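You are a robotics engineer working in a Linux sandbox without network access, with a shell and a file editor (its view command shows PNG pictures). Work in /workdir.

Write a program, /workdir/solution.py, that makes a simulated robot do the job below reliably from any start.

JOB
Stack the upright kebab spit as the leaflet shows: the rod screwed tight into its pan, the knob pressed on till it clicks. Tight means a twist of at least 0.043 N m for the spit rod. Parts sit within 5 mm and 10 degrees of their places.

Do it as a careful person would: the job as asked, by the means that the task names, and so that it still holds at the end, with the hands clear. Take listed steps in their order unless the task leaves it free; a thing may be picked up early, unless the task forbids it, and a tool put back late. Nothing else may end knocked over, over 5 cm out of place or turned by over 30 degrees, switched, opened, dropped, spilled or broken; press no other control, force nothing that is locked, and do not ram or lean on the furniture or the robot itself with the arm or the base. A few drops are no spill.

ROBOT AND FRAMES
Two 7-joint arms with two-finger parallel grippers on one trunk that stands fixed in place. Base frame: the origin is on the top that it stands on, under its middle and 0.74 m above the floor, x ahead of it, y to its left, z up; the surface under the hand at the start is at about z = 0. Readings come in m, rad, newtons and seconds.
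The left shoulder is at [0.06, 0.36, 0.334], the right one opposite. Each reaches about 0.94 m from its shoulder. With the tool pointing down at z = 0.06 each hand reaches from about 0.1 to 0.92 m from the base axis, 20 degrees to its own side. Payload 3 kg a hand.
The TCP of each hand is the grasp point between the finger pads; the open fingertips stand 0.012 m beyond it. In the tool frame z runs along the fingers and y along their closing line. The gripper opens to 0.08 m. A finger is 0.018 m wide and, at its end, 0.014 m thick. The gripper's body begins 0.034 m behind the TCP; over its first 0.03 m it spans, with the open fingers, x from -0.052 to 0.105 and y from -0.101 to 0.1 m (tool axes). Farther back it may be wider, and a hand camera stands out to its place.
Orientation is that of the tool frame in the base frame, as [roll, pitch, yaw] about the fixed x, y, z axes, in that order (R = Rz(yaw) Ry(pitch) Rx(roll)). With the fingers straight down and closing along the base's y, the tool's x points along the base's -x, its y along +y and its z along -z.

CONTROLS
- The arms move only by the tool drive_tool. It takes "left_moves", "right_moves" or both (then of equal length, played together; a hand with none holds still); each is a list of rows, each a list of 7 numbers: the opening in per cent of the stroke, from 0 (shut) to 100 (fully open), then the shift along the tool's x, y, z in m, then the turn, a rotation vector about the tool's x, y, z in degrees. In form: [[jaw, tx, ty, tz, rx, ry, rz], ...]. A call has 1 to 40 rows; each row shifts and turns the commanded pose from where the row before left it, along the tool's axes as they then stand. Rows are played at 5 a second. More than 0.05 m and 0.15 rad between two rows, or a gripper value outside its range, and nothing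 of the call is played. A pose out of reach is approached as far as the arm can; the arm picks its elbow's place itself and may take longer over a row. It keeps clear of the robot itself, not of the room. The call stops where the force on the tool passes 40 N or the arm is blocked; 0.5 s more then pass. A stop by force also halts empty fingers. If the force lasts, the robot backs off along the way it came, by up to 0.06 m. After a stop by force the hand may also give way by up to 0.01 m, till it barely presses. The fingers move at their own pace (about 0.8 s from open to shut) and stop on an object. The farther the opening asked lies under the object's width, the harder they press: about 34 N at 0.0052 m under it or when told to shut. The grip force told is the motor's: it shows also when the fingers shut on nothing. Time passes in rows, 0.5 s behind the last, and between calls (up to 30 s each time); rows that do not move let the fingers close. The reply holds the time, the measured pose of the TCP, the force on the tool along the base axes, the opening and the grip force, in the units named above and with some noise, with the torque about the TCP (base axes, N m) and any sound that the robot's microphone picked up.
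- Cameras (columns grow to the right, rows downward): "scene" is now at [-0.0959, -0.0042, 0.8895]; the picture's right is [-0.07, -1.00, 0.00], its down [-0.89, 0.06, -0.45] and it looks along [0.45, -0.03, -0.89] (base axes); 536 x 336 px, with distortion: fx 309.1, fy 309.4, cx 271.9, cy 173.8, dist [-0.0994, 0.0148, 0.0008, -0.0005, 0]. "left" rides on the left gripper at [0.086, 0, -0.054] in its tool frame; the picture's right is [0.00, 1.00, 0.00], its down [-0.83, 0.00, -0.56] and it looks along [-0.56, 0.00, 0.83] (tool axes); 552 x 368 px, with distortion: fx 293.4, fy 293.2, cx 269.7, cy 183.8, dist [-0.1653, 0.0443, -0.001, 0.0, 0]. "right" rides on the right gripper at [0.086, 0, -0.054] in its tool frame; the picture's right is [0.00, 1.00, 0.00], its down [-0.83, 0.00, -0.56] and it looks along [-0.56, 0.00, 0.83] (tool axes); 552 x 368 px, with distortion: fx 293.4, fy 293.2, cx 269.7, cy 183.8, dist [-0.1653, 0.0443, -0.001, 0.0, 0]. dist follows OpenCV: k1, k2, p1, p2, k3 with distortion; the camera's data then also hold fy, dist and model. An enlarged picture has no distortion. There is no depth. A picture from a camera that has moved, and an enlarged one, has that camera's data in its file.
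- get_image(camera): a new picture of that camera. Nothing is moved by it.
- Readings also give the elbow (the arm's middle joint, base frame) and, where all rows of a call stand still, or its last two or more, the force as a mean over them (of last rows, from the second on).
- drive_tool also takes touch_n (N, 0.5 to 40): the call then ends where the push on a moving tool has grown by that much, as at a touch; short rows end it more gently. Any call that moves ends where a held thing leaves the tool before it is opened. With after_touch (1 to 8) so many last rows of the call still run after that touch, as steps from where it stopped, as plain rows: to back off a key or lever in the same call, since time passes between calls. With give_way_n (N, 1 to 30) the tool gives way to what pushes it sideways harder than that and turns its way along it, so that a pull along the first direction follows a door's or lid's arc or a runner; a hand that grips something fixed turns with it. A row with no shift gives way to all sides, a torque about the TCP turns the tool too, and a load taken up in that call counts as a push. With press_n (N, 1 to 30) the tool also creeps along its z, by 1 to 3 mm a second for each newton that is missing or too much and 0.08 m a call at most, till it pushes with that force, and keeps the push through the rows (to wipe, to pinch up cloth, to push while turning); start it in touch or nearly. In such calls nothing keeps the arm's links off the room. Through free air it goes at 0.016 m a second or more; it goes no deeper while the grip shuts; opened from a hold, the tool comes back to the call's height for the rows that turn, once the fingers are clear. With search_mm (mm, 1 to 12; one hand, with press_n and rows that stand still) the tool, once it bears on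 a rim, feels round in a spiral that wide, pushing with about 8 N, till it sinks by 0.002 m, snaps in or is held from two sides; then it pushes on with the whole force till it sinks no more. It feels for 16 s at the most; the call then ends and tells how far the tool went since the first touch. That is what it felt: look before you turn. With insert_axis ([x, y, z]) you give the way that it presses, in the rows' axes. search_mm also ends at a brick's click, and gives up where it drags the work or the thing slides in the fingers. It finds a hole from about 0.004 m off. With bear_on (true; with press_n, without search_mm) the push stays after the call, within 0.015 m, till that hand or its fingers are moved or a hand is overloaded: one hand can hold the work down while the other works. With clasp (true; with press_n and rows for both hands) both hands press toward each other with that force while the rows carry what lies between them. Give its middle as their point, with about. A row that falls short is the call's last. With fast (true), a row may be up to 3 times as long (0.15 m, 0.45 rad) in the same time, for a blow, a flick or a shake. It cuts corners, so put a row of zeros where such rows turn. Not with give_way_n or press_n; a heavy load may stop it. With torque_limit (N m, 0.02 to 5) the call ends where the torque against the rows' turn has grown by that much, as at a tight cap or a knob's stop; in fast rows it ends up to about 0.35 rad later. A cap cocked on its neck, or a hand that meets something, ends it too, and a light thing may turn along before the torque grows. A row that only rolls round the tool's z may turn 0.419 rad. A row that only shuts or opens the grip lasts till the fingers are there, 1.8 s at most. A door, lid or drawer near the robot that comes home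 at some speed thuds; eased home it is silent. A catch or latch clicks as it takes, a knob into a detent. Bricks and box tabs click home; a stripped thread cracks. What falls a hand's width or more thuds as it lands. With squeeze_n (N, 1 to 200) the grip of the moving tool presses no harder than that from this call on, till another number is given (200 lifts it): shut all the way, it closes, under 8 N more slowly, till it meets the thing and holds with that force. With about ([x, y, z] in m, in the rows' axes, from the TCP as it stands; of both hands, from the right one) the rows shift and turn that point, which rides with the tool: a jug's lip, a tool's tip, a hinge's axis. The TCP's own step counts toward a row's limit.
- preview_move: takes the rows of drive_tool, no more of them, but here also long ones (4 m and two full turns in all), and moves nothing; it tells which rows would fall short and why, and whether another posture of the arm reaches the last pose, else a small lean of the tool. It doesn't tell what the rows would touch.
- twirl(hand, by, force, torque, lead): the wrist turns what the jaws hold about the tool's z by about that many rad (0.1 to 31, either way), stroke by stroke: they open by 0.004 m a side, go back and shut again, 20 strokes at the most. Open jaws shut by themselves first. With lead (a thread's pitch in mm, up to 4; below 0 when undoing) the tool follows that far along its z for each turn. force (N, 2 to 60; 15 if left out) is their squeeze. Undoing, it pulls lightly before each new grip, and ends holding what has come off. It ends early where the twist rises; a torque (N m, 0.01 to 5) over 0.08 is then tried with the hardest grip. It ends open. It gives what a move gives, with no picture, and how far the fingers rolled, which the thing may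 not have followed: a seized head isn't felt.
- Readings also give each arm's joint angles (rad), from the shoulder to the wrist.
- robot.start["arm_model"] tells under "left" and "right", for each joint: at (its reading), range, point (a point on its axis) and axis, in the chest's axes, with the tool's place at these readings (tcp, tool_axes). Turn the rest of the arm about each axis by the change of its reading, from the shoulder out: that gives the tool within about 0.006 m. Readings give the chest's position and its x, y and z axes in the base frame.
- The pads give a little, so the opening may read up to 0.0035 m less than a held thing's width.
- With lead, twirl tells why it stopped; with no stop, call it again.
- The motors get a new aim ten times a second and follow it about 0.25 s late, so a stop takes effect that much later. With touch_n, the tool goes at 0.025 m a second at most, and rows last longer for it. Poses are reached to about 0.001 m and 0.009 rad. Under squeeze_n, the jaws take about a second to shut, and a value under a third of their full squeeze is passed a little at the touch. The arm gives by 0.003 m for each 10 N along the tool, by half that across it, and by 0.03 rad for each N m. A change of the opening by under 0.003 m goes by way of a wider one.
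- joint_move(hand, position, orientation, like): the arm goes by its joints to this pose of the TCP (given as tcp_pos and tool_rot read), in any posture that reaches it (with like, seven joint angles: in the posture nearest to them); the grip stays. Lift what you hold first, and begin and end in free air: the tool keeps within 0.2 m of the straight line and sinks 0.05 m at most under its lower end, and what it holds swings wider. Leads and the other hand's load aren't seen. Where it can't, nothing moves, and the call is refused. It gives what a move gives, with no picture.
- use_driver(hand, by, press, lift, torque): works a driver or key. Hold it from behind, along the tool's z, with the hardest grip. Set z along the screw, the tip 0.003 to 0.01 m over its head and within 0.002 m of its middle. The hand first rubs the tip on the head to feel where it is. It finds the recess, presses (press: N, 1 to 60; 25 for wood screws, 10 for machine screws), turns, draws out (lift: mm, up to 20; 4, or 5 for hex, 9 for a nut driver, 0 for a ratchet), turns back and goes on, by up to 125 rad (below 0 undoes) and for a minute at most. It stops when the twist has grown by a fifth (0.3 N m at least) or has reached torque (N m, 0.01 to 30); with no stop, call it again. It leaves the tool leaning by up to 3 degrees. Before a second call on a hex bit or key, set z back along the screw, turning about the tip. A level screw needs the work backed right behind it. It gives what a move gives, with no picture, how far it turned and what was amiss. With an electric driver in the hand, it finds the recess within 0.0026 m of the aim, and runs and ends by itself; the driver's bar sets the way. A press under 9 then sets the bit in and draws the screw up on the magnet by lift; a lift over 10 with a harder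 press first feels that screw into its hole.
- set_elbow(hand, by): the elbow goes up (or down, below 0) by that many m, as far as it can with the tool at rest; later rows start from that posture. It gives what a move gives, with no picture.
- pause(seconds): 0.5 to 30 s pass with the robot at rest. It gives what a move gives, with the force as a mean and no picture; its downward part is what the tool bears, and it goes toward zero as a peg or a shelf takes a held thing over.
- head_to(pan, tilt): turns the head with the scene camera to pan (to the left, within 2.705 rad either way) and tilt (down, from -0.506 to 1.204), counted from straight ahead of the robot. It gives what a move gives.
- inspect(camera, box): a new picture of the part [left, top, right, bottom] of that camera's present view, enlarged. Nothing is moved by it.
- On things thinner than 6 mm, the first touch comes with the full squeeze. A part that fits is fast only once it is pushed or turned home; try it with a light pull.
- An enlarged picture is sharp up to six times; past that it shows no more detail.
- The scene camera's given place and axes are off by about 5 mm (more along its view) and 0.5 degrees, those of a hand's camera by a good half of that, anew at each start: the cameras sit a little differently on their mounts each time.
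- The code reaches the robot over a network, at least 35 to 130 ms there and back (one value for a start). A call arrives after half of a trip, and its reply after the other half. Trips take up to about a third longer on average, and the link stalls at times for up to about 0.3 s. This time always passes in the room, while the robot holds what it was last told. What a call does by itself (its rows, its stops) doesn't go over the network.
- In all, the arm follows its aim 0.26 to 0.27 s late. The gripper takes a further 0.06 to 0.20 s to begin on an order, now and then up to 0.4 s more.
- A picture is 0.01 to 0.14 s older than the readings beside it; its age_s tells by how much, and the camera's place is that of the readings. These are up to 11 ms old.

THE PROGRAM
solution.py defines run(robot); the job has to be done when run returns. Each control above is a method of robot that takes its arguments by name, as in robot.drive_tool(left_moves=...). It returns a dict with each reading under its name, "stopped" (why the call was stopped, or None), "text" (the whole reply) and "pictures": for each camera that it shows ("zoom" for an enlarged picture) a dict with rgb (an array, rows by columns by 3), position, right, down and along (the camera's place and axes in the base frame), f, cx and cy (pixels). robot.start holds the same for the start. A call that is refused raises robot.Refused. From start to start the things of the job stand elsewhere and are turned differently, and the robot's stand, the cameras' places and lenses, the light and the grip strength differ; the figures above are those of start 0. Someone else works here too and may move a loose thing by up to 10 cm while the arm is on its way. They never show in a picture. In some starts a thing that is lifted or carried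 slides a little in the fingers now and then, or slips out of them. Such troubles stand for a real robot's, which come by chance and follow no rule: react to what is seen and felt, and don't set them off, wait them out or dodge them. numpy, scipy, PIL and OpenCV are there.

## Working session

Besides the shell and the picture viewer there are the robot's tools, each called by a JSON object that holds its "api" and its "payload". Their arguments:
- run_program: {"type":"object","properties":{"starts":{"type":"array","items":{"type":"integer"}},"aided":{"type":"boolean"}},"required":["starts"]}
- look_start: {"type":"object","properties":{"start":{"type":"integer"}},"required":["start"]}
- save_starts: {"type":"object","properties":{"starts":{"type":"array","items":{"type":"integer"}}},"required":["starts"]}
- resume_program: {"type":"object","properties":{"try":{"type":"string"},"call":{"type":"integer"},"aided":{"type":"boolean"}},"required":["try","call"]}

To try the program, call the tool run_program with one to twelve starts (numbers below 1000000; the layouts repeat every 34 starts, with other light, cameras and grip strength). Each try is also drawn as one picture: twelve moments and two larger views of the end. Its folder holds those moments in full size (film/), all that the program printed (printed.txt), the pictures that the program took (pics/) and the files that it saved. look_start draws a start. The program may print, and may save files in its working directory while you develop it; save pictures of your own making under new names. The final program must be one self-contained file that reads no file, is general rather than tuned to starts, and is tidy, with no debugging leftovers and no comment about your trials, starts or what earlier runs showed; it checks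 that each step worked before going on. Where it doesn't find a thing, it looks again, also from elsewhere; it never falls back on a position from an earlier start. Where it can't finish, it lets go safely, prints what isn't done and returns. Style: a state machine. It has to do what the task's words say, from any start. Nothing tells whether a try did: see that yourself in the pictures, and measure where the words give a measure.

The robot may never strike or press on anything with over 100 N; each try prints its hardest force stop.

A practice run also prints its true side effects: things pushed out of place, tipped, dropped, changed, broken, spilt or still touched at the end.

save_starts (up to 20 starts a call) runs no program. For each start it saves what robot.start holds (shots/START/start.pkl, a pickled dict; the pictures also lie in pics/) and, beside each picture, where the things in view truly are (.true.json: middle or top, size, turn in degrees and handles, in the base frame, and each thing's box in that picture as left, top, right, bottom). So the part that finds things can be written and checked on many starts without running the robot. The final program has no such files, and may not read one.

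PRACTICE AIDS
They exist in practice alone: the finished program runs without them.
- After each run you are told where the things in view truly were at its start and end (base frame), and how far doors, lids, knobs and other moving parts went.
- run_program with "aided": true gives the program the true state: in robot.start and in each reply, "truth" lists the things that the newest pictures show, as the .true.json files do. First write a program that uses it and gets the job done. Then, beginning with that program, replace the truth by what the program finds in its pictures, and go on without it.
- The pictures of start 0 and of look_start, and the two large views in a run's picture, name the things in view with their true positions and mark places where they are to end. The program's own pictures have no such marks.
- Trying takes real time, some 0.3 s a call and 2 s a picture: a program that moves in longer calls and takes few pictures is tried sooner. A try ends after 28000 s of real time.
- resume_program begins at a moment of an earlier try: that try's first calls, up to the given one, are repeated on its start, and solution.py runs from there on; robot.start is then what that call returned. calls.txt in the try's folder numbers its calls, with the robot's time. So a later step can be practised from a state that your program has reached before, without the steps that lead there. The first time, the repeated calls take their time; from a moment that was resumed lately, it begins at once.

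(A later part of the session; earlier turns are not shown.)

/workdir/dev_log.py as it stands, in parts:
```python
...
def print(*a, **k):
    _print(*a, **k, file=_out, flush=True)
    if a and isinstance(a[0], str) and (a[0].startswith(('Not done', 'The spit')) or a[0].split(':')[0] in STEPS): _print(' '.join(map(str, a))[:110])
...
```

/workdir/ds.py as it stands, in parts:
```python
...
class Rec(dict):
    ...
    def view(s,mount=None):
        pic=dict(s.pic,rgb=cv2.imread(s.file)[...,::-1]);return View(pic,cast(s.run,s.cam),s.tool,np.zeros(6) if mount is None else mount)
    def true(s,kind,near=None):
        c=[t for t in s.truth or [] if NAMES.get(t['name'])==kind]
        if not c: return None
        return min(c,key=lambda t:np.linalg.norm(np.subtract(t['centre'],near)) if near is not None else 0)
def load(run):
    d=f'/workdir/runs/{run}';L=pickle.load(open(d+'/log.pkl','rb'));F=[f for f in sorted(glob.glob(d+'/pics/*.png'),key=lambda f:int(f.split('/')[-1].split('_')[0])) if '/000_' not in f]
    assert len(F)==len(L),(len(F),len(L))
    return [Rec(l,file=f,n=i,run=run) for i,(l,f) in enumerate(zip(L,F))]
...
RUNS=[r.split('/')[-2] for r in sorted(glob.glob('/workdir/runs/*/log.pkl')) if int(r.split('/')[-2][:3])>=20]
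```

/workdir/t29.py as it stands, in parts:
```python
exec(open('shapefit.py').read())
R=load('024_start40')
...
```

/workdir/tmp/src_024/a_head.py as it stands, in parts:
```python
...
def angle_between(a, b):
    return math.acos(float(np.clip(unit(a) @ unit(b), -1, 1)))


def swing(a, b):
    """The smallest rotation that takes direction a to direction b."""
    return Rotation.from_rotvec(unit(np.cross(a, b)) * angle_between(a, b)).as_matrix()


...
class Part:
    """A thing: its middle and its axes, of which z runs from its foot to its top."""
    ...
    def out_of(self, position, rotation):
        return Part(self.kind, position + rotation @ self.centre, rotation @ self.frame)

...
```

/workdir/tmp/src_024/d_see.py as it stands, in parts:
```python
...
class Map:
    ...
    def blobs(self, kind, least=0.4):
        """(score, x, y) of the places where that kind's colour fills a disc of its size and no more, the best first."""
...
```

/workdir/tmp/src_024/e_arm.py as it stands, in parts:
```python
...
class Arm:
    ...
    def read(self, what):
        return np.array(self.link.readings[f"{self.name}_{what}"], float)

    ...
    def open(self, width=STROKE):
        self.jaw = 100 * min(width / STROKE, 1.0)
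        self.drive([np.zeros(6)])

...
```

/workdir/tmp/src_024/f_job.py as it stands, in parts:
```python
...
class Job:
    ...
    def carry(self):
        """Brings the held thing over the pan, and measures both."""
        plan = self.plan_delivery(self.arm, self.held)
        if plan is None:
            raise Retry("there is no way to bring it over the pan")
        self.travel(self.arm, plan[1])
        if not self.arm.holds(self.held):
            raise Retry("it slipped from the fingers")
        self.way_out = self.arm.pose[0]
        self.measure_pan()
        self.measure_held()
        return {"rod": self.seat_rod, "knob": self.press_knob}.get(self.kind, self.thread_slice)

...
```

```bash
cd /workdir; cat > t30.py <<'E'
exec(open('shapefit.py').read())
rows=[]
for run in [r for r in RUNS if r[:3] in sys.argv[1].split(',')]:
    R=load(run)
    for a,b,c in zip(R,R[1:],R[2:]):
        if a.state=='carry' and b.state=='carry' and c.state=='thread_slice':
            held=Part(c.kind,c.held[0],swing(UP,c.held[1])).out_of(*b.tool); t=b.true(c.kind,held.centre); p=b.true('pan')
            if not(t and p): continue
            y=b.tool[1][:2,1]; A=np.array([[-y[1],y[0]],y])  # tool x, y on the level
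            eh=A@(held.centre-t['centre'])[:2]; ep=A@(b.pan-p['centre'])[:2]; el=A@(R[R.index(c)+1].pan-p['centre'])[:2]
            rows.append((c.kind,run,b.cam,*(eh*1000),*(ep*1000),*((eh-ep)*1000)))
import collections
X=np.array([r[3:] for r in rows]); print(len(X),'held err, pan err, diff (tool x,y): mean',X.mean(0).round(2),'sd',X.std(0).round(2))
for i in (0,1):
    for k in sorted({r[i] for r in rows}): x=X[[r[i]==k for r in rows]]; print(k,len(x),x.mean(0).round(2),x[:,4:].std(0).round(2))
E
python3 t30.py 023,024
```

```text
49 held err, pan err, diff (tool x,y): mean [ 0.31  0.1   0.07  0.17  0.24 -0.07] sd [0.75 0.65 0.85 0.78 0.71 0.48]
lemon 7 [ 0.49  0.22 -0.07  0.34  0.57 -0.12] [0.63 0.57]
onion 7 [ 0.44 -0.46 -0.35 -0.47  0.79  0.02] [0.65 0.38]
patty 21 [ 0.21  0.2   0.27  0.27 -0.06 -0.08] [0.68 0.45]
tomato 7 [ 0.09  0.15  0.25  0.52 -0.16 -0.36] [0.34 0.41]
zucchini 7 [ 0.53  0.21 -0.13 -0.03  0.66  0.24] [0.47 0.45]
023_start34 7 [ 0.26  0.12  0.48  0.19 -0.22 -0.07] [0.54 0.38]
024_start35 7 [ 0.04  0.85 -0.25  0.91  0.29 -0.06] [0.51 0.38]
024_start36 7 [ 0.52 -0.18  0.2  -0.53  0.32  0.36] [0.48 0.54]
024_start37 7 [ 0.09  0.04 -0.42  0.05  0.51 -0.02] [0.91 0.2 ]
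024_start38 7 [ 0.45 -0.3   0.42  0.15  0.02 -0.45] [0.94 0.7 ]
024_start39 7 [ 0.33 -0.1  -0.15 -0.02  0.48 -0.07] [0.7  0.37]
024_start40 7 [ 0.49  0.28  0.22  0.42  0.27 -0.14] [0.41 0.22]
```

```bash
cd /workdir && cat > t31.py <<'E'
exec(open('shapefit.py').read())
import collections
S=collections.defaultdict(list)
for run in [r for r in RUNS if r[:3] in sys.argv[1].split(',')]:
    R=load(run)
    for a,r in zip(R,R[1:]):
        if r.state=='examine':
            k={'rod':'holder'}.get(r.kind,r.kind); t=r.true(k,r.part[0])
            if not t or np.linalg.norm((t['centre']-r.part[0])[:2])>.04: continue
            v=r.view(r.mount); c=np.array(t['centre'][:2]); m=Map([v],c-.07,c+.07,.014)
            sc={kk:max([b[0] for b in m.blobs(kk,.1) if math.dist(b[1:],c)<.03],default=0) for kk in LOOSE_KINDS}
            o=max((s,kk) for kk,s in sc.items() if kk!=k); S[k].append((round(sc[k]-o[0],2),round(sc[k],2),o[1],run[9:],r.n,round(math.degrees(angle_between(v.position-t['centre'],UP)))))
for k,v in S.items(): print(k,len(v),'min own',sorted(x[1] for x in v)[:5],'worst margins',sorted(v)[:7])
E
python3 t31.py 023,024,020
```

```text
holder 26 min own [0.62, 0.88, 0.88, 0.89, 0.9] worst margins [(0.5, 0.91, 'knob', '5', 21, 28), (0.62, 0.62, 'zucchini', '40', 13, 42), (0.64, 0.88, 'knob', '3', 21, 27), (0.65, 0.88, 'knob', '39', 15, 26), (0.7, 0.93, 'knob', '0', 24, 27), (0.74, 0.93, 'knob', '5', 22, 28), (0.89, 0.89, 'zucchini', '36', 14, 28)]
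onion 26 min own [0.93, 1.07, 1.09, 1.09, 1.11] worst margins [(0.93, 0.93, 'zucchini', '39', 25, 49), (1.07, 1.07, 'zucchini', '39', 24, 48), (1.09, 1.09, 'zucchini', '5', 30, 49), (1.09, 1.09, 'zucchini', '5', 31, 49), (1.11, 1.11, 'zucchini', '36', 23, 35), (1.16, 1.16, 'zucchini', '34', 23, 33), (1.17, 1.17, 'zucchini', '3', 31, 34)]
patty 81 min own [0.41, 0.41, 0.42, 0.43, 0.46] worst margins [(-0.21, 0.41, 'tomato', '40', 52, 50), (-0.18, 0.42, 'tomato', '40', 88, 49), (-0.17, 0.43, 'tomato', '40', 30, 49), (-0.14, 0.47, 'tomato', '40', 74, 51), (0.01, 0.91, 'tomato', '35', 63, 35), (0.05, 0.54, 'tomato', '36', 47, 36), (0.07, 0.74, 'tomato', '2', 40, 50)]
tomato 28 min own [0.79, 0.99, 1.03, 1.04, 1.06] worst margins [(0.79, 0.79, 'zucchini', '2', 46, 49), (0.99, 0.99, 'zucchini', '1', 45, 49), (1.03, 1.03, 'zucchini', '5', 44, 34), (1.04, 1.04, 'zucchini', '35', 39, 18), (1.06, 1.06, 'zucchini', '38', 41, 34), (1.06, 1.06, 'zucchini', '40', 45, 34), (1.08, 1.08, 'zucchini', '1', 44, 19)]
zucchini 28 min own [0.83, 1.0, 1.18, 1.19, 1.19] worst margins [(0.83, 0.83, 'tomato', '0', 61, 49), (0.92, 1.2, 'lemon', '1', 74, 34), (0.92, 1.2, 'lemon', '39', 57, 34), (0.94, 1.2, 'lemon', '39', 56, 33), (0.95, 1.2, 'lemon', '2', 61, 34), (0.95, 1.2, 'lemon', '38', 57, 19), (0.95, 1.2, 'lemon', '5', 58, 34)]
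lemon 26 min own [0.74, 0.74, 0.92, 0.96, 1.0] worst margins [(0.34, 0.74, 'zucchini', '38', 73, 33), (0.47, 0.74, 'zucchini', '0', 75, 34), (0.53, 0.92, 'zucchini', '34', 71, 34), (0.56, 0.96, 'zucchini', '0', 74, 34), (0.64, 1.0, 'zucchini', '37', 71, 33), (0.7, 1.01, 'zucchini', '39', 73, 32), (0.73, 1.13, 'zucchini', '7', 72, 34)]
knob 30 min own [0.69, 0.71, 0.81, 0.84, 0.86] worst margins [(0.6, 0.71, 'patty', '40', 103, 34), (0.69, 0.69, 'zucchini', '40', 104, 34), (0.7, 0.81, 'patty', '35', 79, 34), (0.72, 0.87, 'patty', '7', 80, 34), (0.73, 0.84, 'patty', '3', 80, 49), (0.75, 0.91, 'patty', '7', 87, 34), (0.76, 0.88, 'patty', '7', 79, 35)]
```

```bash
cd /workdir && ls && wc -l src/*
```

```text
__pycache__
brief.py
build.sh
dev_log.py
dev_stub.py
dev_survey.py
ds.py
ex1.py
ex10.py
ex11.py
ex2.py
ex3.py
ex4.py
ex5.py
ex6.py
ex7.py
ex8.py
ex9.py
exlib.py
layouts.pkl
mont.py
pics
runs
shapefit.py
shots
solution.py
src
start0
t1.py
t10.py
t11.py
t12.py
t13.py
t14.py
t15.py
t16.py
t17.py
t18.py
t19.py
t2.py
t20.py
t21.py
t22.py
t23.py
t24.py
t25.py
t26.py
t27.py
t28.py
t29.py
t3.py
t30.py
t31.py
t4.py
t5.py
t6.py
t7.py
t8.py
tmp
  131 src/a_head.py
   80 src/b_view.py
  251 src/c_plan.py
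   86 src/d_see.py
  193 src/d_shape.py
   99 src/e_arm.py
  601 src/f_job.py
 1441 total
```

```bash
cd /workdir && cat src/a_head.py src/b_view.py src/e_arm.py
```

```text
"""Stack the kebab spit: screw the rod into its pan, thread the slices on it, click the knob on."""
import contextlib
import itertools
import math
import re
from dataclasses import dataclass

import cv2
import numpy as np
from scipy.ndimage import gaussian_filter1d, uniform_filter1d
from scipy.optimize import least_squares
from scipy.spatial.transform import Rotation

UP = np.array([0.0, 0.0, 1.0])

# The leaflet's steps after the pan, and each thing's radius and height.
STEPS = ("rod", "onion", "patty", "tomato", "patty", "zucchini", "patty", "lemon", "knob")
SHAPES = {"onion": (0.028, 0.014), "patty": (0.028, 0.018), "tomato": (0.027, 0.012), "zucchini": (0.024, 0.013),
          "lemon": (0.025, 0.012), "knob": (0.013, 0.03), "rod": (0.004, 0.138), "pan": (0.088, 0.02),
          "holder": (0.036, 0.04)}
SLICES = ("onion", "patty", "tomato", "zucchini", "lemon")
BOARD_TOP = 0.008
HUB_TOP = 0.02
ROD_FOOT_IN_HOLDER, ROD_FOOT_LOOSE, ROD_FOOT_TIGHT = 0.006, 0.015, 0.009
SPIT_SHOULDER = 0.13
SPIT_TOP = ROD_FOOT_TIGHT + SHAPES["rod"][1]
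KNOB_FOOT_HOME = 0.13


class Retry(Exception):
    """A step did not work. The state machine goes on from the state given, or else from its recovery."""

    def __init__(self, reason, state=None):
        super().__init__(reason)
        self.state = state


# ---------------------------------------------------------------- geometry

def turn(axis, angle):
    """Rotation matrices about x, y or z for an array of angles."""
    angle = np.asarray(angle, float)
    i = "xyz".index(axis)
    j, k = (i + 1) % 3, (i + 2) % 3
    m = np.zeros(angle.shape + (3, 3))
    m[..., i, i] = 1
    m[..., j, j] = m[..., k, k] = np.cos(angle)
    m[..., k, j] = np.sin(angle)
    m[..., j, k] = -np.sin(angle)
    return m


def apply(m, v):
    return np.einsum("...ij,...j->...i", m, v)


def transposed(m):
    return np.swapaxes(m, -1, -2)


def unit(v):
    return v / (np.linalg.norm(v, axis=-1, keepdims=True) + 1e-12)


def angle_between(a, b):
    return math.acos(float(np.clip(unit(a) @ unit(b), -1, 1)))


def swing(a, b):
    """The smallest rotation that takes direction a to direction b."""
    return Rotation.from_rotvec(unit(np.cross(a, b)) * angle_between(a, b)).as_matrix()


def pointing_down(yaw, lean=0.0):
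    """Tool rotation with the hand camera looking towards yaw and the fingers leaning that way too."""
    return turn("z", yaw) @ np.diag([-1.0, 1.0, -1.0]) @ turn("y", -np.asarray(lean))


@dataclass(eq=False)
class Part:
    """A thing: its middle and its axes, of which z runs from its foot to its top."""
    kind: str
    centre: np.ndarray
    frame: np.ndarray

    @classmethod
    def standing(cls, kind, place, foot=0.0, yaw=0.0):
        return cls(kind, np.array([place[0], place[1], foot + SHAPES[kind][1] / 2]), turn("z", yaw))

    @property
    def axis(self):
        return self.frame[:, 2]

    @property
    def radius(self):
        return SHAPES[self.kind][0]

    @property
    def height(self):
        return SHAPES[self.kind][1]

    def at(self, height):
        """The point on the axis that far above the foot."""
        return self.centre + self.axis * (height - self.height / 2)

    def place(self, points):
        """Where points lie that are given in the thing's own axes, from the middle of its foot."""
        return self.at(0) + points @ self.frame.T

    def distance(self, other):
        """How far the other thing is, seen from above."""
        return math.dist(self.centre[:2], other.centre[:2])

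    def moved(self, change):
        return Part(self.kind, self.centre + change[:3], Rotation.from_rotvec(change[3:6]).as_matrix() @ self.frame)

    def into(self, position, rotation):
        return Part(self.kind, rotation.T @ (self.centre - position), rotation.T @ self.frame)

    def out_of(self, position, rotation):
        return Part(self.kind, position + rotation @ self.centre, rotation @ self.frame)

    def post(self):
        """An upright cylinder (x, y, radius, top) round the thing."""
        level = math.hypot(*self.axis[:2])
        return (*self.centre[:2], self.radius + level * self.height / 2,
                self.centre[2] + abs(self.axis[2]) * self.height / 2 + level * self.radius)

    def balls(self):
        count = math.ceil(self.height / max(self.radius, 0.012))
        return [(*self.at(self.height * (i + 0.5) / count), self.radius + 0.003) for i in range(count)]


# ---------------------------------------------------------------- pictures

# The range of hue (degrees) and of saturation that each kind of surface shows, in log colour ratios.
PAINTS = {"onion": (-100, -10, 0.05, 2), "onion skin": (-60, -12, 0.28, 2),
          "tomato": (6, 40, 0.42, 3), "tomato skin": (2, 45, 0.76, 3),
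          "zucchini": (78, 175, 0.07, 3), "zucchini skin": (108, 175, 0.25, 3),
          "lemon": (68, 97, 0.1, 3), "lemon skin": (68, 95, 0.6, 3),
          "patty": (9, 30, 0.22, 0.72), "knob": (28, 47, 0.2, 0.7), "holder": (46, 64, 0.16, 0.6),
          "table": (-165, -115, 0.1, 0.6)}


def within(value, low, high, softness):
    return np.clip(np.minimum(value - low, high - value) / softness + 0.5, 0, 1)


def chroma(colours):
    logs = np.log(colours + 5)
    return logs[..., :2] - logs[..., 1:]


def colour_cast(picture):
    """The chroma of a picture's white and light grey surfaces."""
    colours = picture["rgb"].reshape(-1, 3).astype(np.float32)
    tints = chroma(colours)
    white = ((np.linalg.norm(tints, axis=1) < 0.2) & (tints[:, 0] > -0.08)
             & (colours.min(1) > np.median(colours)) & (colours.max(1) < 250))
    return np.median(tints[white], 0) if white.any() else np.zeros(2)


class View:
    """A picture and the camera that took it; for a hand camera also the tool's pose and the mount's error."""

    def __init__(self, picture, cast=(0, 0), tool=None, mount_error=np.zeros(6)):
        self.picture, self.cast, self.tool = picture, cast, tool
        self.image = cv2.GaussianBlur(picture["rgb"].astype(np.float32), (0, 0), 0.7)
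        self.size = np.array(self.image.shape[1::-1])
        self.focus = np.array([picture["f"], picture.get("fy", picture["f"])])
        self.centre = np.array([picture["cx"], picture["cy"]])
        self.dist = picture.get("dist")
        self.mount(mount_error)

    def mount(self, error):
        """Places the camera, with its mount shifted and turned by the error in the tool's axes."""
        self.mount_error = error
        frame = np.eye(3) if self.tool is None else self.tool[1]
        self.position = self.picture["position"] + frame @ error[:3]
        self.axes = Rotation.from_rotvec(frame @ error[3:]).apply([self.picture[k] for k in ("right", "down", "along")])

    def project(self, points):
        local = (points - self.position) @ self.axes.T
        flat = local[..., :2] / np.maximum(local[..., 2:], 1e-3)
        if self.dist is not None:
            k1, k2, p1, p2, k3 = self.dist
            x, y = np.moveaxis(flat, -1, 0)
            r = np.minimum(x * x + y * y, 2.0)
            gain = 1 + r * (k1 + r * (k2 + r * k3))
            flat = np.stack([x * gain + 2 * p1 * x * y + p2 * (r + 2 * x * x),
                             y * gain + 2 * p2 * x * y + p1 * (r + 2 * y * y)], -1)
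        return flat * self.focus + self.centre

    def inside(self, pixels):
        return ((pixels >= 0) & (pixels <= self.size - 1)).all(-1)

    def metres_per_pixel(self, point):
        return float((point - self.position) @ self.axes[2]) / self.focus[0]

    def sample(self, pixels):
        """The colours at a two-dimensional array of pixels."""
        return cv2.remap(self.image, pixels.astype(np.float32), None, cv2.INTER_LINEAR, borderMode=cv2.BORDER_REPLICATE)

    def paint(self, kind, colours):
        """How well colours of this picture suit that kind of surface, from 0 to 1."""
        red, green = np.moveaxis(chroma(colours) - self.cast, -1, 0)
        saturation = np.hypot(red, green)
        if kind in ("pan", "paper"):
            return within(saturation, -1, 0.1, 0.04) * (within(colours.max(-1), -99, 95, 20) if kind == "pan" else 1)
        hue_low, hue_high, low, high = PAINTS[kind]
        return within(np.degrees(np.arctan2(green, red)), hue_low, hue_high, 4) * within(saturation, low, high, 0.05)


# ---------------------------------------------------------------- the robot

class Link:
    """Calls the robot, and keeps its latest readings and the sounds that it heard."""

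    def __init__(self, robot):
        self.robot, self.readings, self.sounds = robot, dict(robot.start), set()

    def call(self, control, **arguments):
        try:
            reply = getattr(self.robot, control)(**arguments)
        except self.robot.Refused as refusal:
            raise Retry(f"{control} was refused: {refusal}") from None
        self.readings.update(reply)
        self.sounds.update(re.findall(r"\w+", " ".join(re.findall(r"heard:(.*)", reply["text"]))))
        return reply


class Arm:
    """One arm with its gripper and its camera."""

    def __init__(self, link, name):
        self.link, self.name = link, name
        self.chain = Chain(link.readings["arm_model"][name], link.readings["chest position"])
        picture = link.readings["pictures"][name]
        self.lens = View(picture, colour_cast(picture), self.pose)
        self.mount_error, self.calibrated = np.zeros(6), False
        self.jaw = 100.0

    def read(self, what):
        return np.array(self.link.readings[f"{self.name}_{what}"], float)

    @property
    def pose(self):
        return self.read("tcp_pos"), Rotation.from_euler("xyz", self.read("tool_rot")).as_matrix()

    @property
    def posture(self):
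        return self.read("joint angles")

    def camera(self):
        """The camera's place and line of sight in the tool's axes."""
        position, rotation = self.lens.tool
        return rotation.T @ (self.lens.position - position), rotation.T @ self.lens.axes[2]

    def drive(self, steps, **options):
        rows = [[self.jaw, *map(float, step)] for step in steps]
        return self.link.call("drive_tool", **{f"{self.name}_moves": rows}, **options)

    def move(self, position, rotation=None, step=0.015, **options):
        """Moves the tool along a straight line. Tells whether something stopped it."""
        start, frame = self.pose
        spin = Rotation.from_matrix(frame.T @ (frame if rotation is None else rotation)).as_rotvec()
        count = min(38, 1 + int(max(np.linalg.norm(position - start) / step, np.linalg.norm(spin) / 0.08)))
        frames = frame @ Rotation.from_rotvec(np.outer(np.arange(count) / count, spin)).as_matrix()
        steps = [[*(f.T @ (position - start) / count), *np.degrees(spin / count)] for f in frames]
        return self.drive(steps + [np.zeros(6)] * 2, **options)["stopped"]

    def shift(self, offset, **options):
        return self.move(self.pose[0] + offset, **options)

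    def go(self, q, splits=3):
        """Moves by the joints. Where the robot refuses, goes by halves, and drives the last short stretch."""
        position, rotation = self.chain.pose(q)
        try:
            return self.link.call("joint_move", hand=self.name, position=position.tolist(), like=q.tolist(),
                                  orientation=Rotation.from_matrix(rotation).as_euler("xyz").tolist())["stopped"]
        except Retry:
            if np.abs(q - self.posture).max() < 0.4:
                return self.move(position, rotation)
            if not splits:
                raise
        return self.go((q + self.posture) / 2, splits - 1) or self.go(q, splits - 1)

    def open(self, width=STROKE):
        self.jaw = 100 * min(width / STROKE, 1.0)
        self.drive([np.zeros(6)])

    def shut(self, force):
        self.jaw = 0.0
        self.drive([np.zeros(6)], squeeze_n=force)

    def holds(self, part):
        return self.jaw == 0 and abs(self.read("width") - 2 * part.radius + 0.001) < 0.004

    def look(self, point=None, radius=None):
        """A picture from the hand camera: enlarged round a point, or else the whole view."""
        if point is None:
            picture = self.link.call("get_image", camera=self.name)["pictures"][self.name]
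            return View(picture, self.lens.cast, self.pose, self.mount_error)
        (position, rotation), (first_position, first_rotation) = self.pose, self.lens.tool
        point = first_position + first_rotation @ rotation.T @ (point - position)
        half = self.lens.size * min(radius / abs(self.lens.metres_per_pixel(point)) / self.lens.size[1], 0.5)
        middle = np.clip(self.lens.project(point), half, self.lens.size - half)
        box = [int(v) for v in (*(middle - half), *(middle + half))]
        picture = self.link.call("inspect", camera=self.name, box=box)["pictures"]["zoom"]
        return View(picture, self.lens.cast, self.pose, self.mount_error)
```

```bash
cd /workdir && sed -n 1,420p src/f_job.py
```

```text
# ---------------------------------------------------------------- the job

PAD = 0.005
PINCH = {kind: SHAPES[kind][1] / 2 + 0.004 for kind in SLICES} | {"knob": 0.014, "rod": 0.107}
SQUEEZE = dict.fromkeys(SLICES, 15) | {"knob": 200, "rod": 200}
PLAY = 0.016
HOVER = 0.07
YAWS = np.radians(np.arange(0, 360, 10))
LEANS = (0, -9, 9, -18, 18, -27, 27, -38)
NUDGES = 0.0013 * np.array([(0, 0), (1, 0), (-1, 0), (0, 1), (0, -1), (2, 0), (-2, 0),
                            (1.2, 1.4), (-1.2, -1.4), (1.2, -1.4), (-1.2, 1.4)])
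LOOSE_KINDS = SLICES + ("knob", "holder")
SEARCH_PLACES = [(0.25, 0.45), (0.5, 0.42), (0.45, 0.15), (0.17, 0.12), (0.17, -0.14), (0.48, -0.2), (0.3, -0.38)]
SNUG_TORQUE, TIGHT_TORQUE = 0.07, 0.08
THREAD_TURNS = 6
TROUBLES_PER_STEP = 10


def grid(*ranges):
    return [a.ravel() for a in np.meshgrid(*ranges)]


@dataclass
class Grasp:
    """The tool's pose for taking a part, and the posture to start from."""
    part: Part
    position: np.ndarray
    rotation: np.ndarray
    above: np.ndarray
    cost: float


class Job:
    """The state machine. Each state is a method that returns the next one."""

    def __init__(self, robot):
        self.link = Link(robot)
        self.arms = [Arm(self.link, "left"), Arm(self.link, "right")]
        self.scene_cast = colour_cast(robot.start["pictures"]["scene"])
        self.random = np.random.default_rng(0)
        self.room, self.pan = Room(), None
        self.things, self.rejected = [], []
        self.step = self.troubles = 0
        self.part = None          # the thing that is to be taken next
        self.views = []           # the pictures of it so far
        self.held = None          # the thing in the fingers, in the tool's axes
        self.last_grasp = None
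        self.way_out = None       # where the hand came down from
        self.released = False     # this step's thing has left the fingers and may be on the spit
        self.turned = 0.0
        self.clicked = False

    def run(self):
        state = self.withdraw
        while state:
            try:
                state = state()
            except Retry as trouble:
                print(f"{self.kind}: {trouble}")
                self.troubles += 1
                state = (trouble.state or self.recover) if self.troubles <= TROUBLES_PER_STEP else self.give_up

    # ---- what stands where

    @property
    def kind(self):
        return STEPS[min(self.step, len(STEPS) - 1)]

    @property
    def stack_top(self):
        return HUB_TOP + sum(SHAPES[kind][1] for kind in STEPS[:self.step] if kind in SLICES)

    def spit_posts(self):
        if self.pan is None or not (self.step or self.released):
            return []
        stack = self.stack_top + 0.018 * self.released * (self.kind in SLICES)
        return [(*self.pan.centre[:2], 0.03, stack), (*self.pan.centre[:2], 0.013, SPIT_TOP + 0.015)]

    def hides(self, eye, points):
        """Which points the leaflet, a wall or the spit hides from the eye."""
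        hidden = self.room.hides(eye, points)
        for x, y, radius, top in self.spit_posts():
            for height in np.arange(points[..., 2].max(), min(top + 0.005, eye[2]), 0.01):
                rays = points + (eye - points) * (height - points[..., 2:]) / (eye[2] - points[..., 2:])
                hidden |= np.linalg.norm(rays[..., :2] - (x, y), axis=-1) < radius + 0.008
        return hidden

    def note(self, found):
        """Takes what was found as the things on the table, with the rod in its holder till it has been taken."""
        self.things = [thing for _, thing in found]
        holders = [thing for thing in self.things if thing.kind == "holder"]
        if not self.step:
            self.things += [Part.standing("rod", holder.centre, ROD_FOOT_IN_HOLDER) for holder in holders]

    def replace_part(self, part):
        self.things = [thing for thing in self.things if thing is not self.part] + [part] * (part is not None)
        self.part = part

    def ground(self, part, points):
        """How high the ground is under points round a part. What does not show the table's colour counts as a board."""
        heights = np.zeros(points.shape[:-1])
        if self.views:
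            flat = (points * [1, 1, 0]).reshape(len(points), -1, 3)
            pixels = [view.project(flat) for view in self.views]
            table = [view.paint("table", view.sample(p)) * view.inside(p) for view, p in zip(self.views, pixels)]
            heights = BOARD_TOP * (np.max(table, 0) < 0.5).reshape(heights.shape)
        for x, y, radius, top in [thing.post() for thing in self.things if thing is not part]:
            heights = np.maximum(heights, top * (np.linalg.norm(points[..., :2] - (x, y), axis=-1) < radius + 0.003))
        from_pan = np.linalg.norm(points[..., :2] - self.pan.centre[:2], axis=-1)
        return np.maximum(heights, HUB_TOP * ((from_pan < 0.032) | (np.abs(from_pan - 0.081) < 0.01)))

    # ---- moving about

    def planner(self, arm, without=None, spit=True, other_posture=REST):
        other = self.arms[arm is self.arms[0]]
        posts = [thing.post() for thing in self.things + [self.pan] if thing and thing is not without]
        return Planner(arm.chain, self.room, posts + self.spit_posts() * spit,
                       other.chain.balls(other_posture, FINGER_BALLS)[:2])

    def variety(self):
        """Extra costs by the tool's yaw, so that a new try comes from a new side."""
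        return 2 * min(self.troubles, 2) * (1 + np.cos(YAWS - self.random.uniform(0, 2 * np.pi)))

    def travel(self, arm, goal):
        if np.abs(arm.posture - goal).max() < 0.03:
            return
        load = self.held.balls() if self.held and arm is self.arm else []
        planner = self.planner(arm, other_posture=self.arms[arm is self.arms[0]].posture)
        legs = planner.path(arm.posture, goal, FINGER_BALLS + load)
        if legs is None:
            raise Retry(f"there is no clear path for the {arm.name} arm")
        for leg in legs:
            stopped = arm.go(leg)
            if stopped:
                raise Retry(stopped)

    def take_over(self, arm):
        """Makes this arm the working one and sends the other one to rest."""
        self.travel(self.arms[arm is self.arms[0]], REST)
        self.arm = arm

    def park(self):
        self.travel(self.arm, REST)
        self.take_over(self.arm)

    def rise(self):
        """Goes back up the way that the hand came down."""
        place, self.way_out = self.way_out, None
        stopped = place is not None and self.arm.move(place)
        if stopped:
            raise Retry(stopped)

    def view_posture(self, arm, point, distance, earlier=()):
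        """A posture for looking at a point from another side than the earlier views, or None."""
        leans = np.radians([0, -15, -30, 15])
        yaws, leans = grid(YAWS, leans)
        rotations = pointing_down(yaws, leans)
        place, gaze = arm.camera()
        positions = point - rotations @ (place + distance * gaze)
        costs = 3 * np.abs(leans) + np.resize(self.variety(), len(yaws))
        for view in earlier:
            costs += 12 * np.maximum(0.75 - np.linalg.norm(rotations @ gaze - unit(point - view.position), axis=1), 0)
        for _, _, q in self.planner(arm).postures(positions, rotations, costs, arm.posture, FINGER_BALLS):
            return q
        return None

    def face(self, point, distance, earlier=()):
        q = self.view_posture(self.arm, point, distance, earlier)
        if q is None:
            raise Retry("there is no posture to look from")
        self.travel(self.arm, q)

    # ---- measuring

    def measure_pan(self):
        """Finds the pan anew with the working hand's camera, and returns the picture."""
        view = self.arm.look(self.pan.centre, 0.11)
        bare = ("silhouette", "line") if self.step == 0 else ("silhouette",)
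        pan = fit_pan(view, self.pan, bare)
        if pan is None:
            raise Retry("the pan is not where it was")
        self.pan = pan
        return view

    def measure_part(self, radius):
        """Takes one more picture of the part and fits it to all of them."""
        self.views.append(self.arm.look(self.part.centre, radius))
        if self.kind == "rod":
            holder, support = fit_loose(self.views, Part.standing("holder", self.part.centre))
            part = Part.standing("rod", holder.centre, ROD_FOOT_IN_HOLDER)
        else:
            part, support = fit_loose(self.views, self.part)
        needed = (0.45 if self.kind == "knob" else 0.55) - 0.02 * self.troubles
        if support.mean() < needed or support.min() < 0.6 * needed:
            self.rejected.append(self.part)
            raise Retry("it is not where it seemed to be")
        self.replace_part(part)

    def measure_held(self, reach=0.02):
        part = self.held.out_of(*self.arm.pose)
        if self.kind == "rod":
            part = fit_held_rod(self.arm.look(part.at(0), 0.045), part, reach)
        else:
            part = fit_held(self.arm.look(part.centre, 0.04), part)
        if part is None:
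            raise Retry("it does not show in the fingers as it should")
        self.held = part.into(*self.arm.pose)

    # ---- planning grasps and deliveries

    def delivery_heights(self, held):
        """How low the held thing's foot goes over the pan, and where it hovers before."""
        if held.kind == "rod":
            return ROD_FOOT_LOOSE, HUB_TOP + 0.035
        if held.kind == "knob":
            return KNOB_FOOT_HOME, SPIT_TOP + 0.04
        room_under_palm = (PALM + held.at(0)[2]) / max(-held.axis[2], 0.3)
        return max(self.stack_top + 0.002, SPIT_TOP + 0.004 - room_under_palm), SPIT_TOP + 0.04

    def plan_delivery(self, arm, held):
        """(cost, posture) with the held thing upright over the pan and free to sink to its place, or None."""
        low, high = self.delivery_heights(held)
        rotations = pointing_down(YAWS) @ swing(held.axis, -UP)
        positions = np.append(self.pan.centre[:2], high) - rotations @ held.at(0)
        planner, drop = self.planner(arm, spit=False), UP * (high - low)
        for cost, _, q in planner.postures(positions, rotations, self.variety(), arm.posture, pull=0.1):
            if planner.follow(q, -drop) is not None:
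                return cost, q
        for cost, _, q in planner.postures(positions - drop, rotations, self.variety(), arm.posture, pull=0.1):
            above = planner.follow(q, drop)
            if above is not None:
                return cost, above
        return None

    def plan_grasp(self, arm, part, on_spit=False):
        """The best grasp that this arm can also deliver, or None."""
        offsets = (0, -0.011, 0.011) if part.kind in SLICES else (0.0,)
        leans, offsets, yaws = grid(np.radians((0,) if on_spit else LEANS), offsets, YAWS)
        frames = swing(UP, part.axis) @ pointing_down(yaws)
        rotations = frames @ turn("y", -leans)
        positions = part.at(PINCH[part.kind]) + offsets[:, None] * frames[..., 0] - PAD * rotations[..., 2]
        tips = np.stack(grid((-0.009, 0, 0.009), np.outer((-1, 1), part.radius + np.array([0.005, 0.013, 0.022])), FINGERTIP), -1)
        tips = positions[:, None] + tips @ transposed(rotations)
        lack = np.maximum(self.ground(part, tips) + 0.0015 - tips[..., 2], 0).max(1)
        positions += UP * np.minimum(lack, 0.0025)[:, None]
        costs = 5 * np.abs(leans) + 200 * np.abs(offsets) + 500 * lack + np.resize(self.variety(), len(yaws))
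        planner = self.planner(arm, without=part, spit=not on_spit)
        deliveries = {}
        for cost, k, q in itertools.islice(planner.postures(positions, rotations, costs, arm.posture, pull=0.1), 80):
            if leans[k] not in deliveries:
                deliveries[leans[k]] = self.plan_delivery(arm, part.into(positions[k], rotations[k]))
            for way in (UP,) if part.kind == "rod" or on_spit else (-rotations[k, :, 2], UP):
                above = planner.follow(q, way * HOVER) if deliveries[leans[k]] else None
                if above is not None:
                    return Grasp(part, positions[k], rotations[k], above, cost + deliveries[leans[k]][0])
        return None

    def best_grasp(self, part, on_spit=False, loyalty=0.5):
        """The arm that can best take the part, and its grasp. Where neither can, the nearer arm and None."""
        plans = [(arm, self.plan_grasp(arm, part, on_spit)) for arm in self.arms]
        return min(((arm, plan) for arm, plan in plans if plan), default=(self.arms[int(part.centre[1] < 0)], None),
                   key=lambda choice: choice[1].cost + loyalty * (choice[0] is not self.arm))

    # ---- handling

    def hover(self, plan):
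        self.travel(self.arm, plan.above)
        self.arm.open(2 * plan.part.radius + PLAY)
        self.way_out = self.arm.pose[0]

    def close_on(self, plan, part):
        """Comes down on the part, which may lie a little aside of the plan's, and grips it."""
        position = plan.position + part.centre - plan.part.centre
        self.way_out = self.way_out + part.centre - plan.part.centre
        touched = (self.arm.move(position + 0.012 * unit(self.way_out - position), plan.rotation, touch_n=4)
                   or self.arm.move(position, plan.rotation, step=0.002, touch_n=3))
        if touched:
            if np.linalg.norm(self.arm.pose[0] - position) > 0.008:
                raise Retry("the fingers met something on their way down")
            self.arm.shift(UP * 0.0015)
        self.arm.shut(SQUEEZE[part.kind])
        if not self.arm.holds(part):
            raise Retry("the fingers did not close on it")
        self.held = part.into(*self.arm.pose)
        self.held.centre[1] = 0

    def grip_on_spit(self, part):
        """Takes hold of a thing that stands on the pan's axis, from straight above."""
        self.views = []
        arm, plan = self.best_grasp(part, on_spit=True, loyalty=2)
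        if plan is None:
            raise Retry("neither hand can take it on the spit")
        self.take_over(arm)
        self.hover(plan)
        before = self.pan.centre
        self.measure_pan()
        self.close_on(plan, part.moved(np.append(self.pan.centre - before, np.zeros(3))))

    @property
    def foot_height(self):
        return self.held.out_of(*self.arm.pose).at(0)[2]

    def lower_to(self, height, aside=(0, 0), **options):
        """Brings the held thing upright over the pan's middle with its foot at that height. Tells if it was stopped."""
        rotation = self.arm.pose[1]
        if angle_between(rotation @ self.held.axis, UP) > math.radians(1):
            rotation = swing(rotation @ self.held.axis, UP) @ rotation
        across = rotation[:2, 1] @ [[0, -1], [1, 0]], rotation[:2, 1]
        foot = np.append(self.pan.centre[:2] + np.dot(aside, across), height)
        stopped = self.arm.move(foot - rotation @ self.held.at(0), rotation, **options)
        if not self.arm.holds(self.held):
            raise Retry("it slipped from the fingers")
        return stopped

    def sink_to(self, height, aside):
        """Lowers the held thing gently, going on after a mere graze. Tells if it was held up."""
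        before = np.inf
        while self.lower_to(height, aside, step=0.002, touch_n=3):
            if self.foot_height > before - 0.0005:
                return True
            before = self.foot_height
        return False

    def feel_in(self, heights, deep_enough):
        """Lowers the held thing by those heights. Where it catches, tries a little to each side; returns which."""
        wide = 1
        for nudge in NUDGES:
            self.lower_to(heights[0], wide * nudge, touch_n=5)
            for height in heights[1:]:
                if self.sink_to(height, wide * nudge):
                    break
            caught = self.foot_height
            if caught < deep_enough:
                return wide * nudge
            if not nudge.any() and self.kind in SLICES and caught > SPIT_TOP - 0.005:
                wide = 2.5
            heights = [caught + 0.004] + [height for height in heights if height < caught]
            self.arm.shift(UP * 0.004)
        raise Retry("it does not go in")

    def let_go(self):
        self.arm.open(2 * self.held.radius + PLAY)
        self.held, self.released = None, True
        self.way_out = self.arm.pose[0] * [1, 1, 0] + UP * self.way_out[2]
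        self.rise()

    def next_step(self):
        self.step, self.troubles, self.released, self.rejected = self.step + 1, 0, False, []
        return self.choose if self.step < len(STEPS) else self.finish

    # ---- states

    def withdraw(self):
        """Draws each hand straight to its own side, clear of the window beside the table."""
        for arm in self.arms[::-1]:
            x, y, z = arm.pose[0]
            if y > arm.chain.shoulder[1]:
                arm.move(np.array([x, max(arm.chain.shoulder[1], y - 0.25), z + 0.05]))
        return self.survey

    def survey(self):
        """Looks over the table with the head's camera."""
        self.park()
        self.link.call("head_to", pan=0.0, tilt=1.15)
        whole = View(self.link.call("get_image", camera="scene")["pictures"]["scene"], self.scene_cast)
        tiles = [View(self.link.call("inspect", camera="scene", box=box)["pictures"]["zoom"], self.scene_cast)
                 for box in tile_boxes(whole)]
        if self.pan is None:
            self.room = read_room(whole)
        for _, pan in find_things(tiles, self.room.hides, ["pan"])[:1]:
            if self.pan is None or pan.distance(self.pan) > 0.02:
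                self.pan = pan
        self.note(find_things(tiles, self.hides, LOOSE_KINDS))
        return self.choose

    def search(self):
        """Sweeps the table with the hands' cameras for what the head's camera does not show."""
        found = []
        for x, y in SEARCH_PLACES:
            arm = self.arms[y < 0]
            q = self.view_posture(arm, np.array([x, y, 0.0]), 0.36)
            if q is not None:
                self.take_over(arm)
                self.travel(arm, q)
                found += find_things([arm.look()], self.hides, LOOSE_KINDS + ("pan",) * (self.pan is None))
        found.sort(key=lambda f: -f[0])
        found = [f for i, f in enumerate(found) if all(f[1].distance(other) > 0.03 for _, other in found[:i])]
        self.pan = next((thing for _, thing in found if thing.kind == "pan"), self.pan)
        self.note([f for f in found if f[1].kind != "pan"])
        self.rejected = []
        if self.pan is None or not any(thing.kind == self.kind for thing in self.things):
            raise Retry("it is nowhere to be seen")
        return self.choose

    def choose(self):
        """Decides what to do next from what is known."""
        if self.held:
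            return self.carry
        if self.released:
            return self.screw_rod if self.kind == "rod" else self.verify
        wanted = [thing for thing in self.things
                  if thing.kind == self.kind and all(thing.distance(other) > 0.025 for other in self.rejected)]
        if self.pan is None or not wanted:
            return self.search
        if not all(arm.calibrated for arm in self.arms):
            return self.calibrate
        self.part, self.views = wanted[0], []
        self.take_over(self.best_grasp(self.part)[0])
        return self.examine

    def calibrate(self):
        """Finds how a hand's camera sits on its mount, from four pictures of the pan."""
        self.take_over(next(arm for arm in self.arms[::-1] if not arm.calibrated))
        views = []
        for distance in (0.26, 0.15, 0.21, 0.18):
            self.face(self.pan.at(HUB_TOP), distance, views)
            views.append(self.measure_pan())
```

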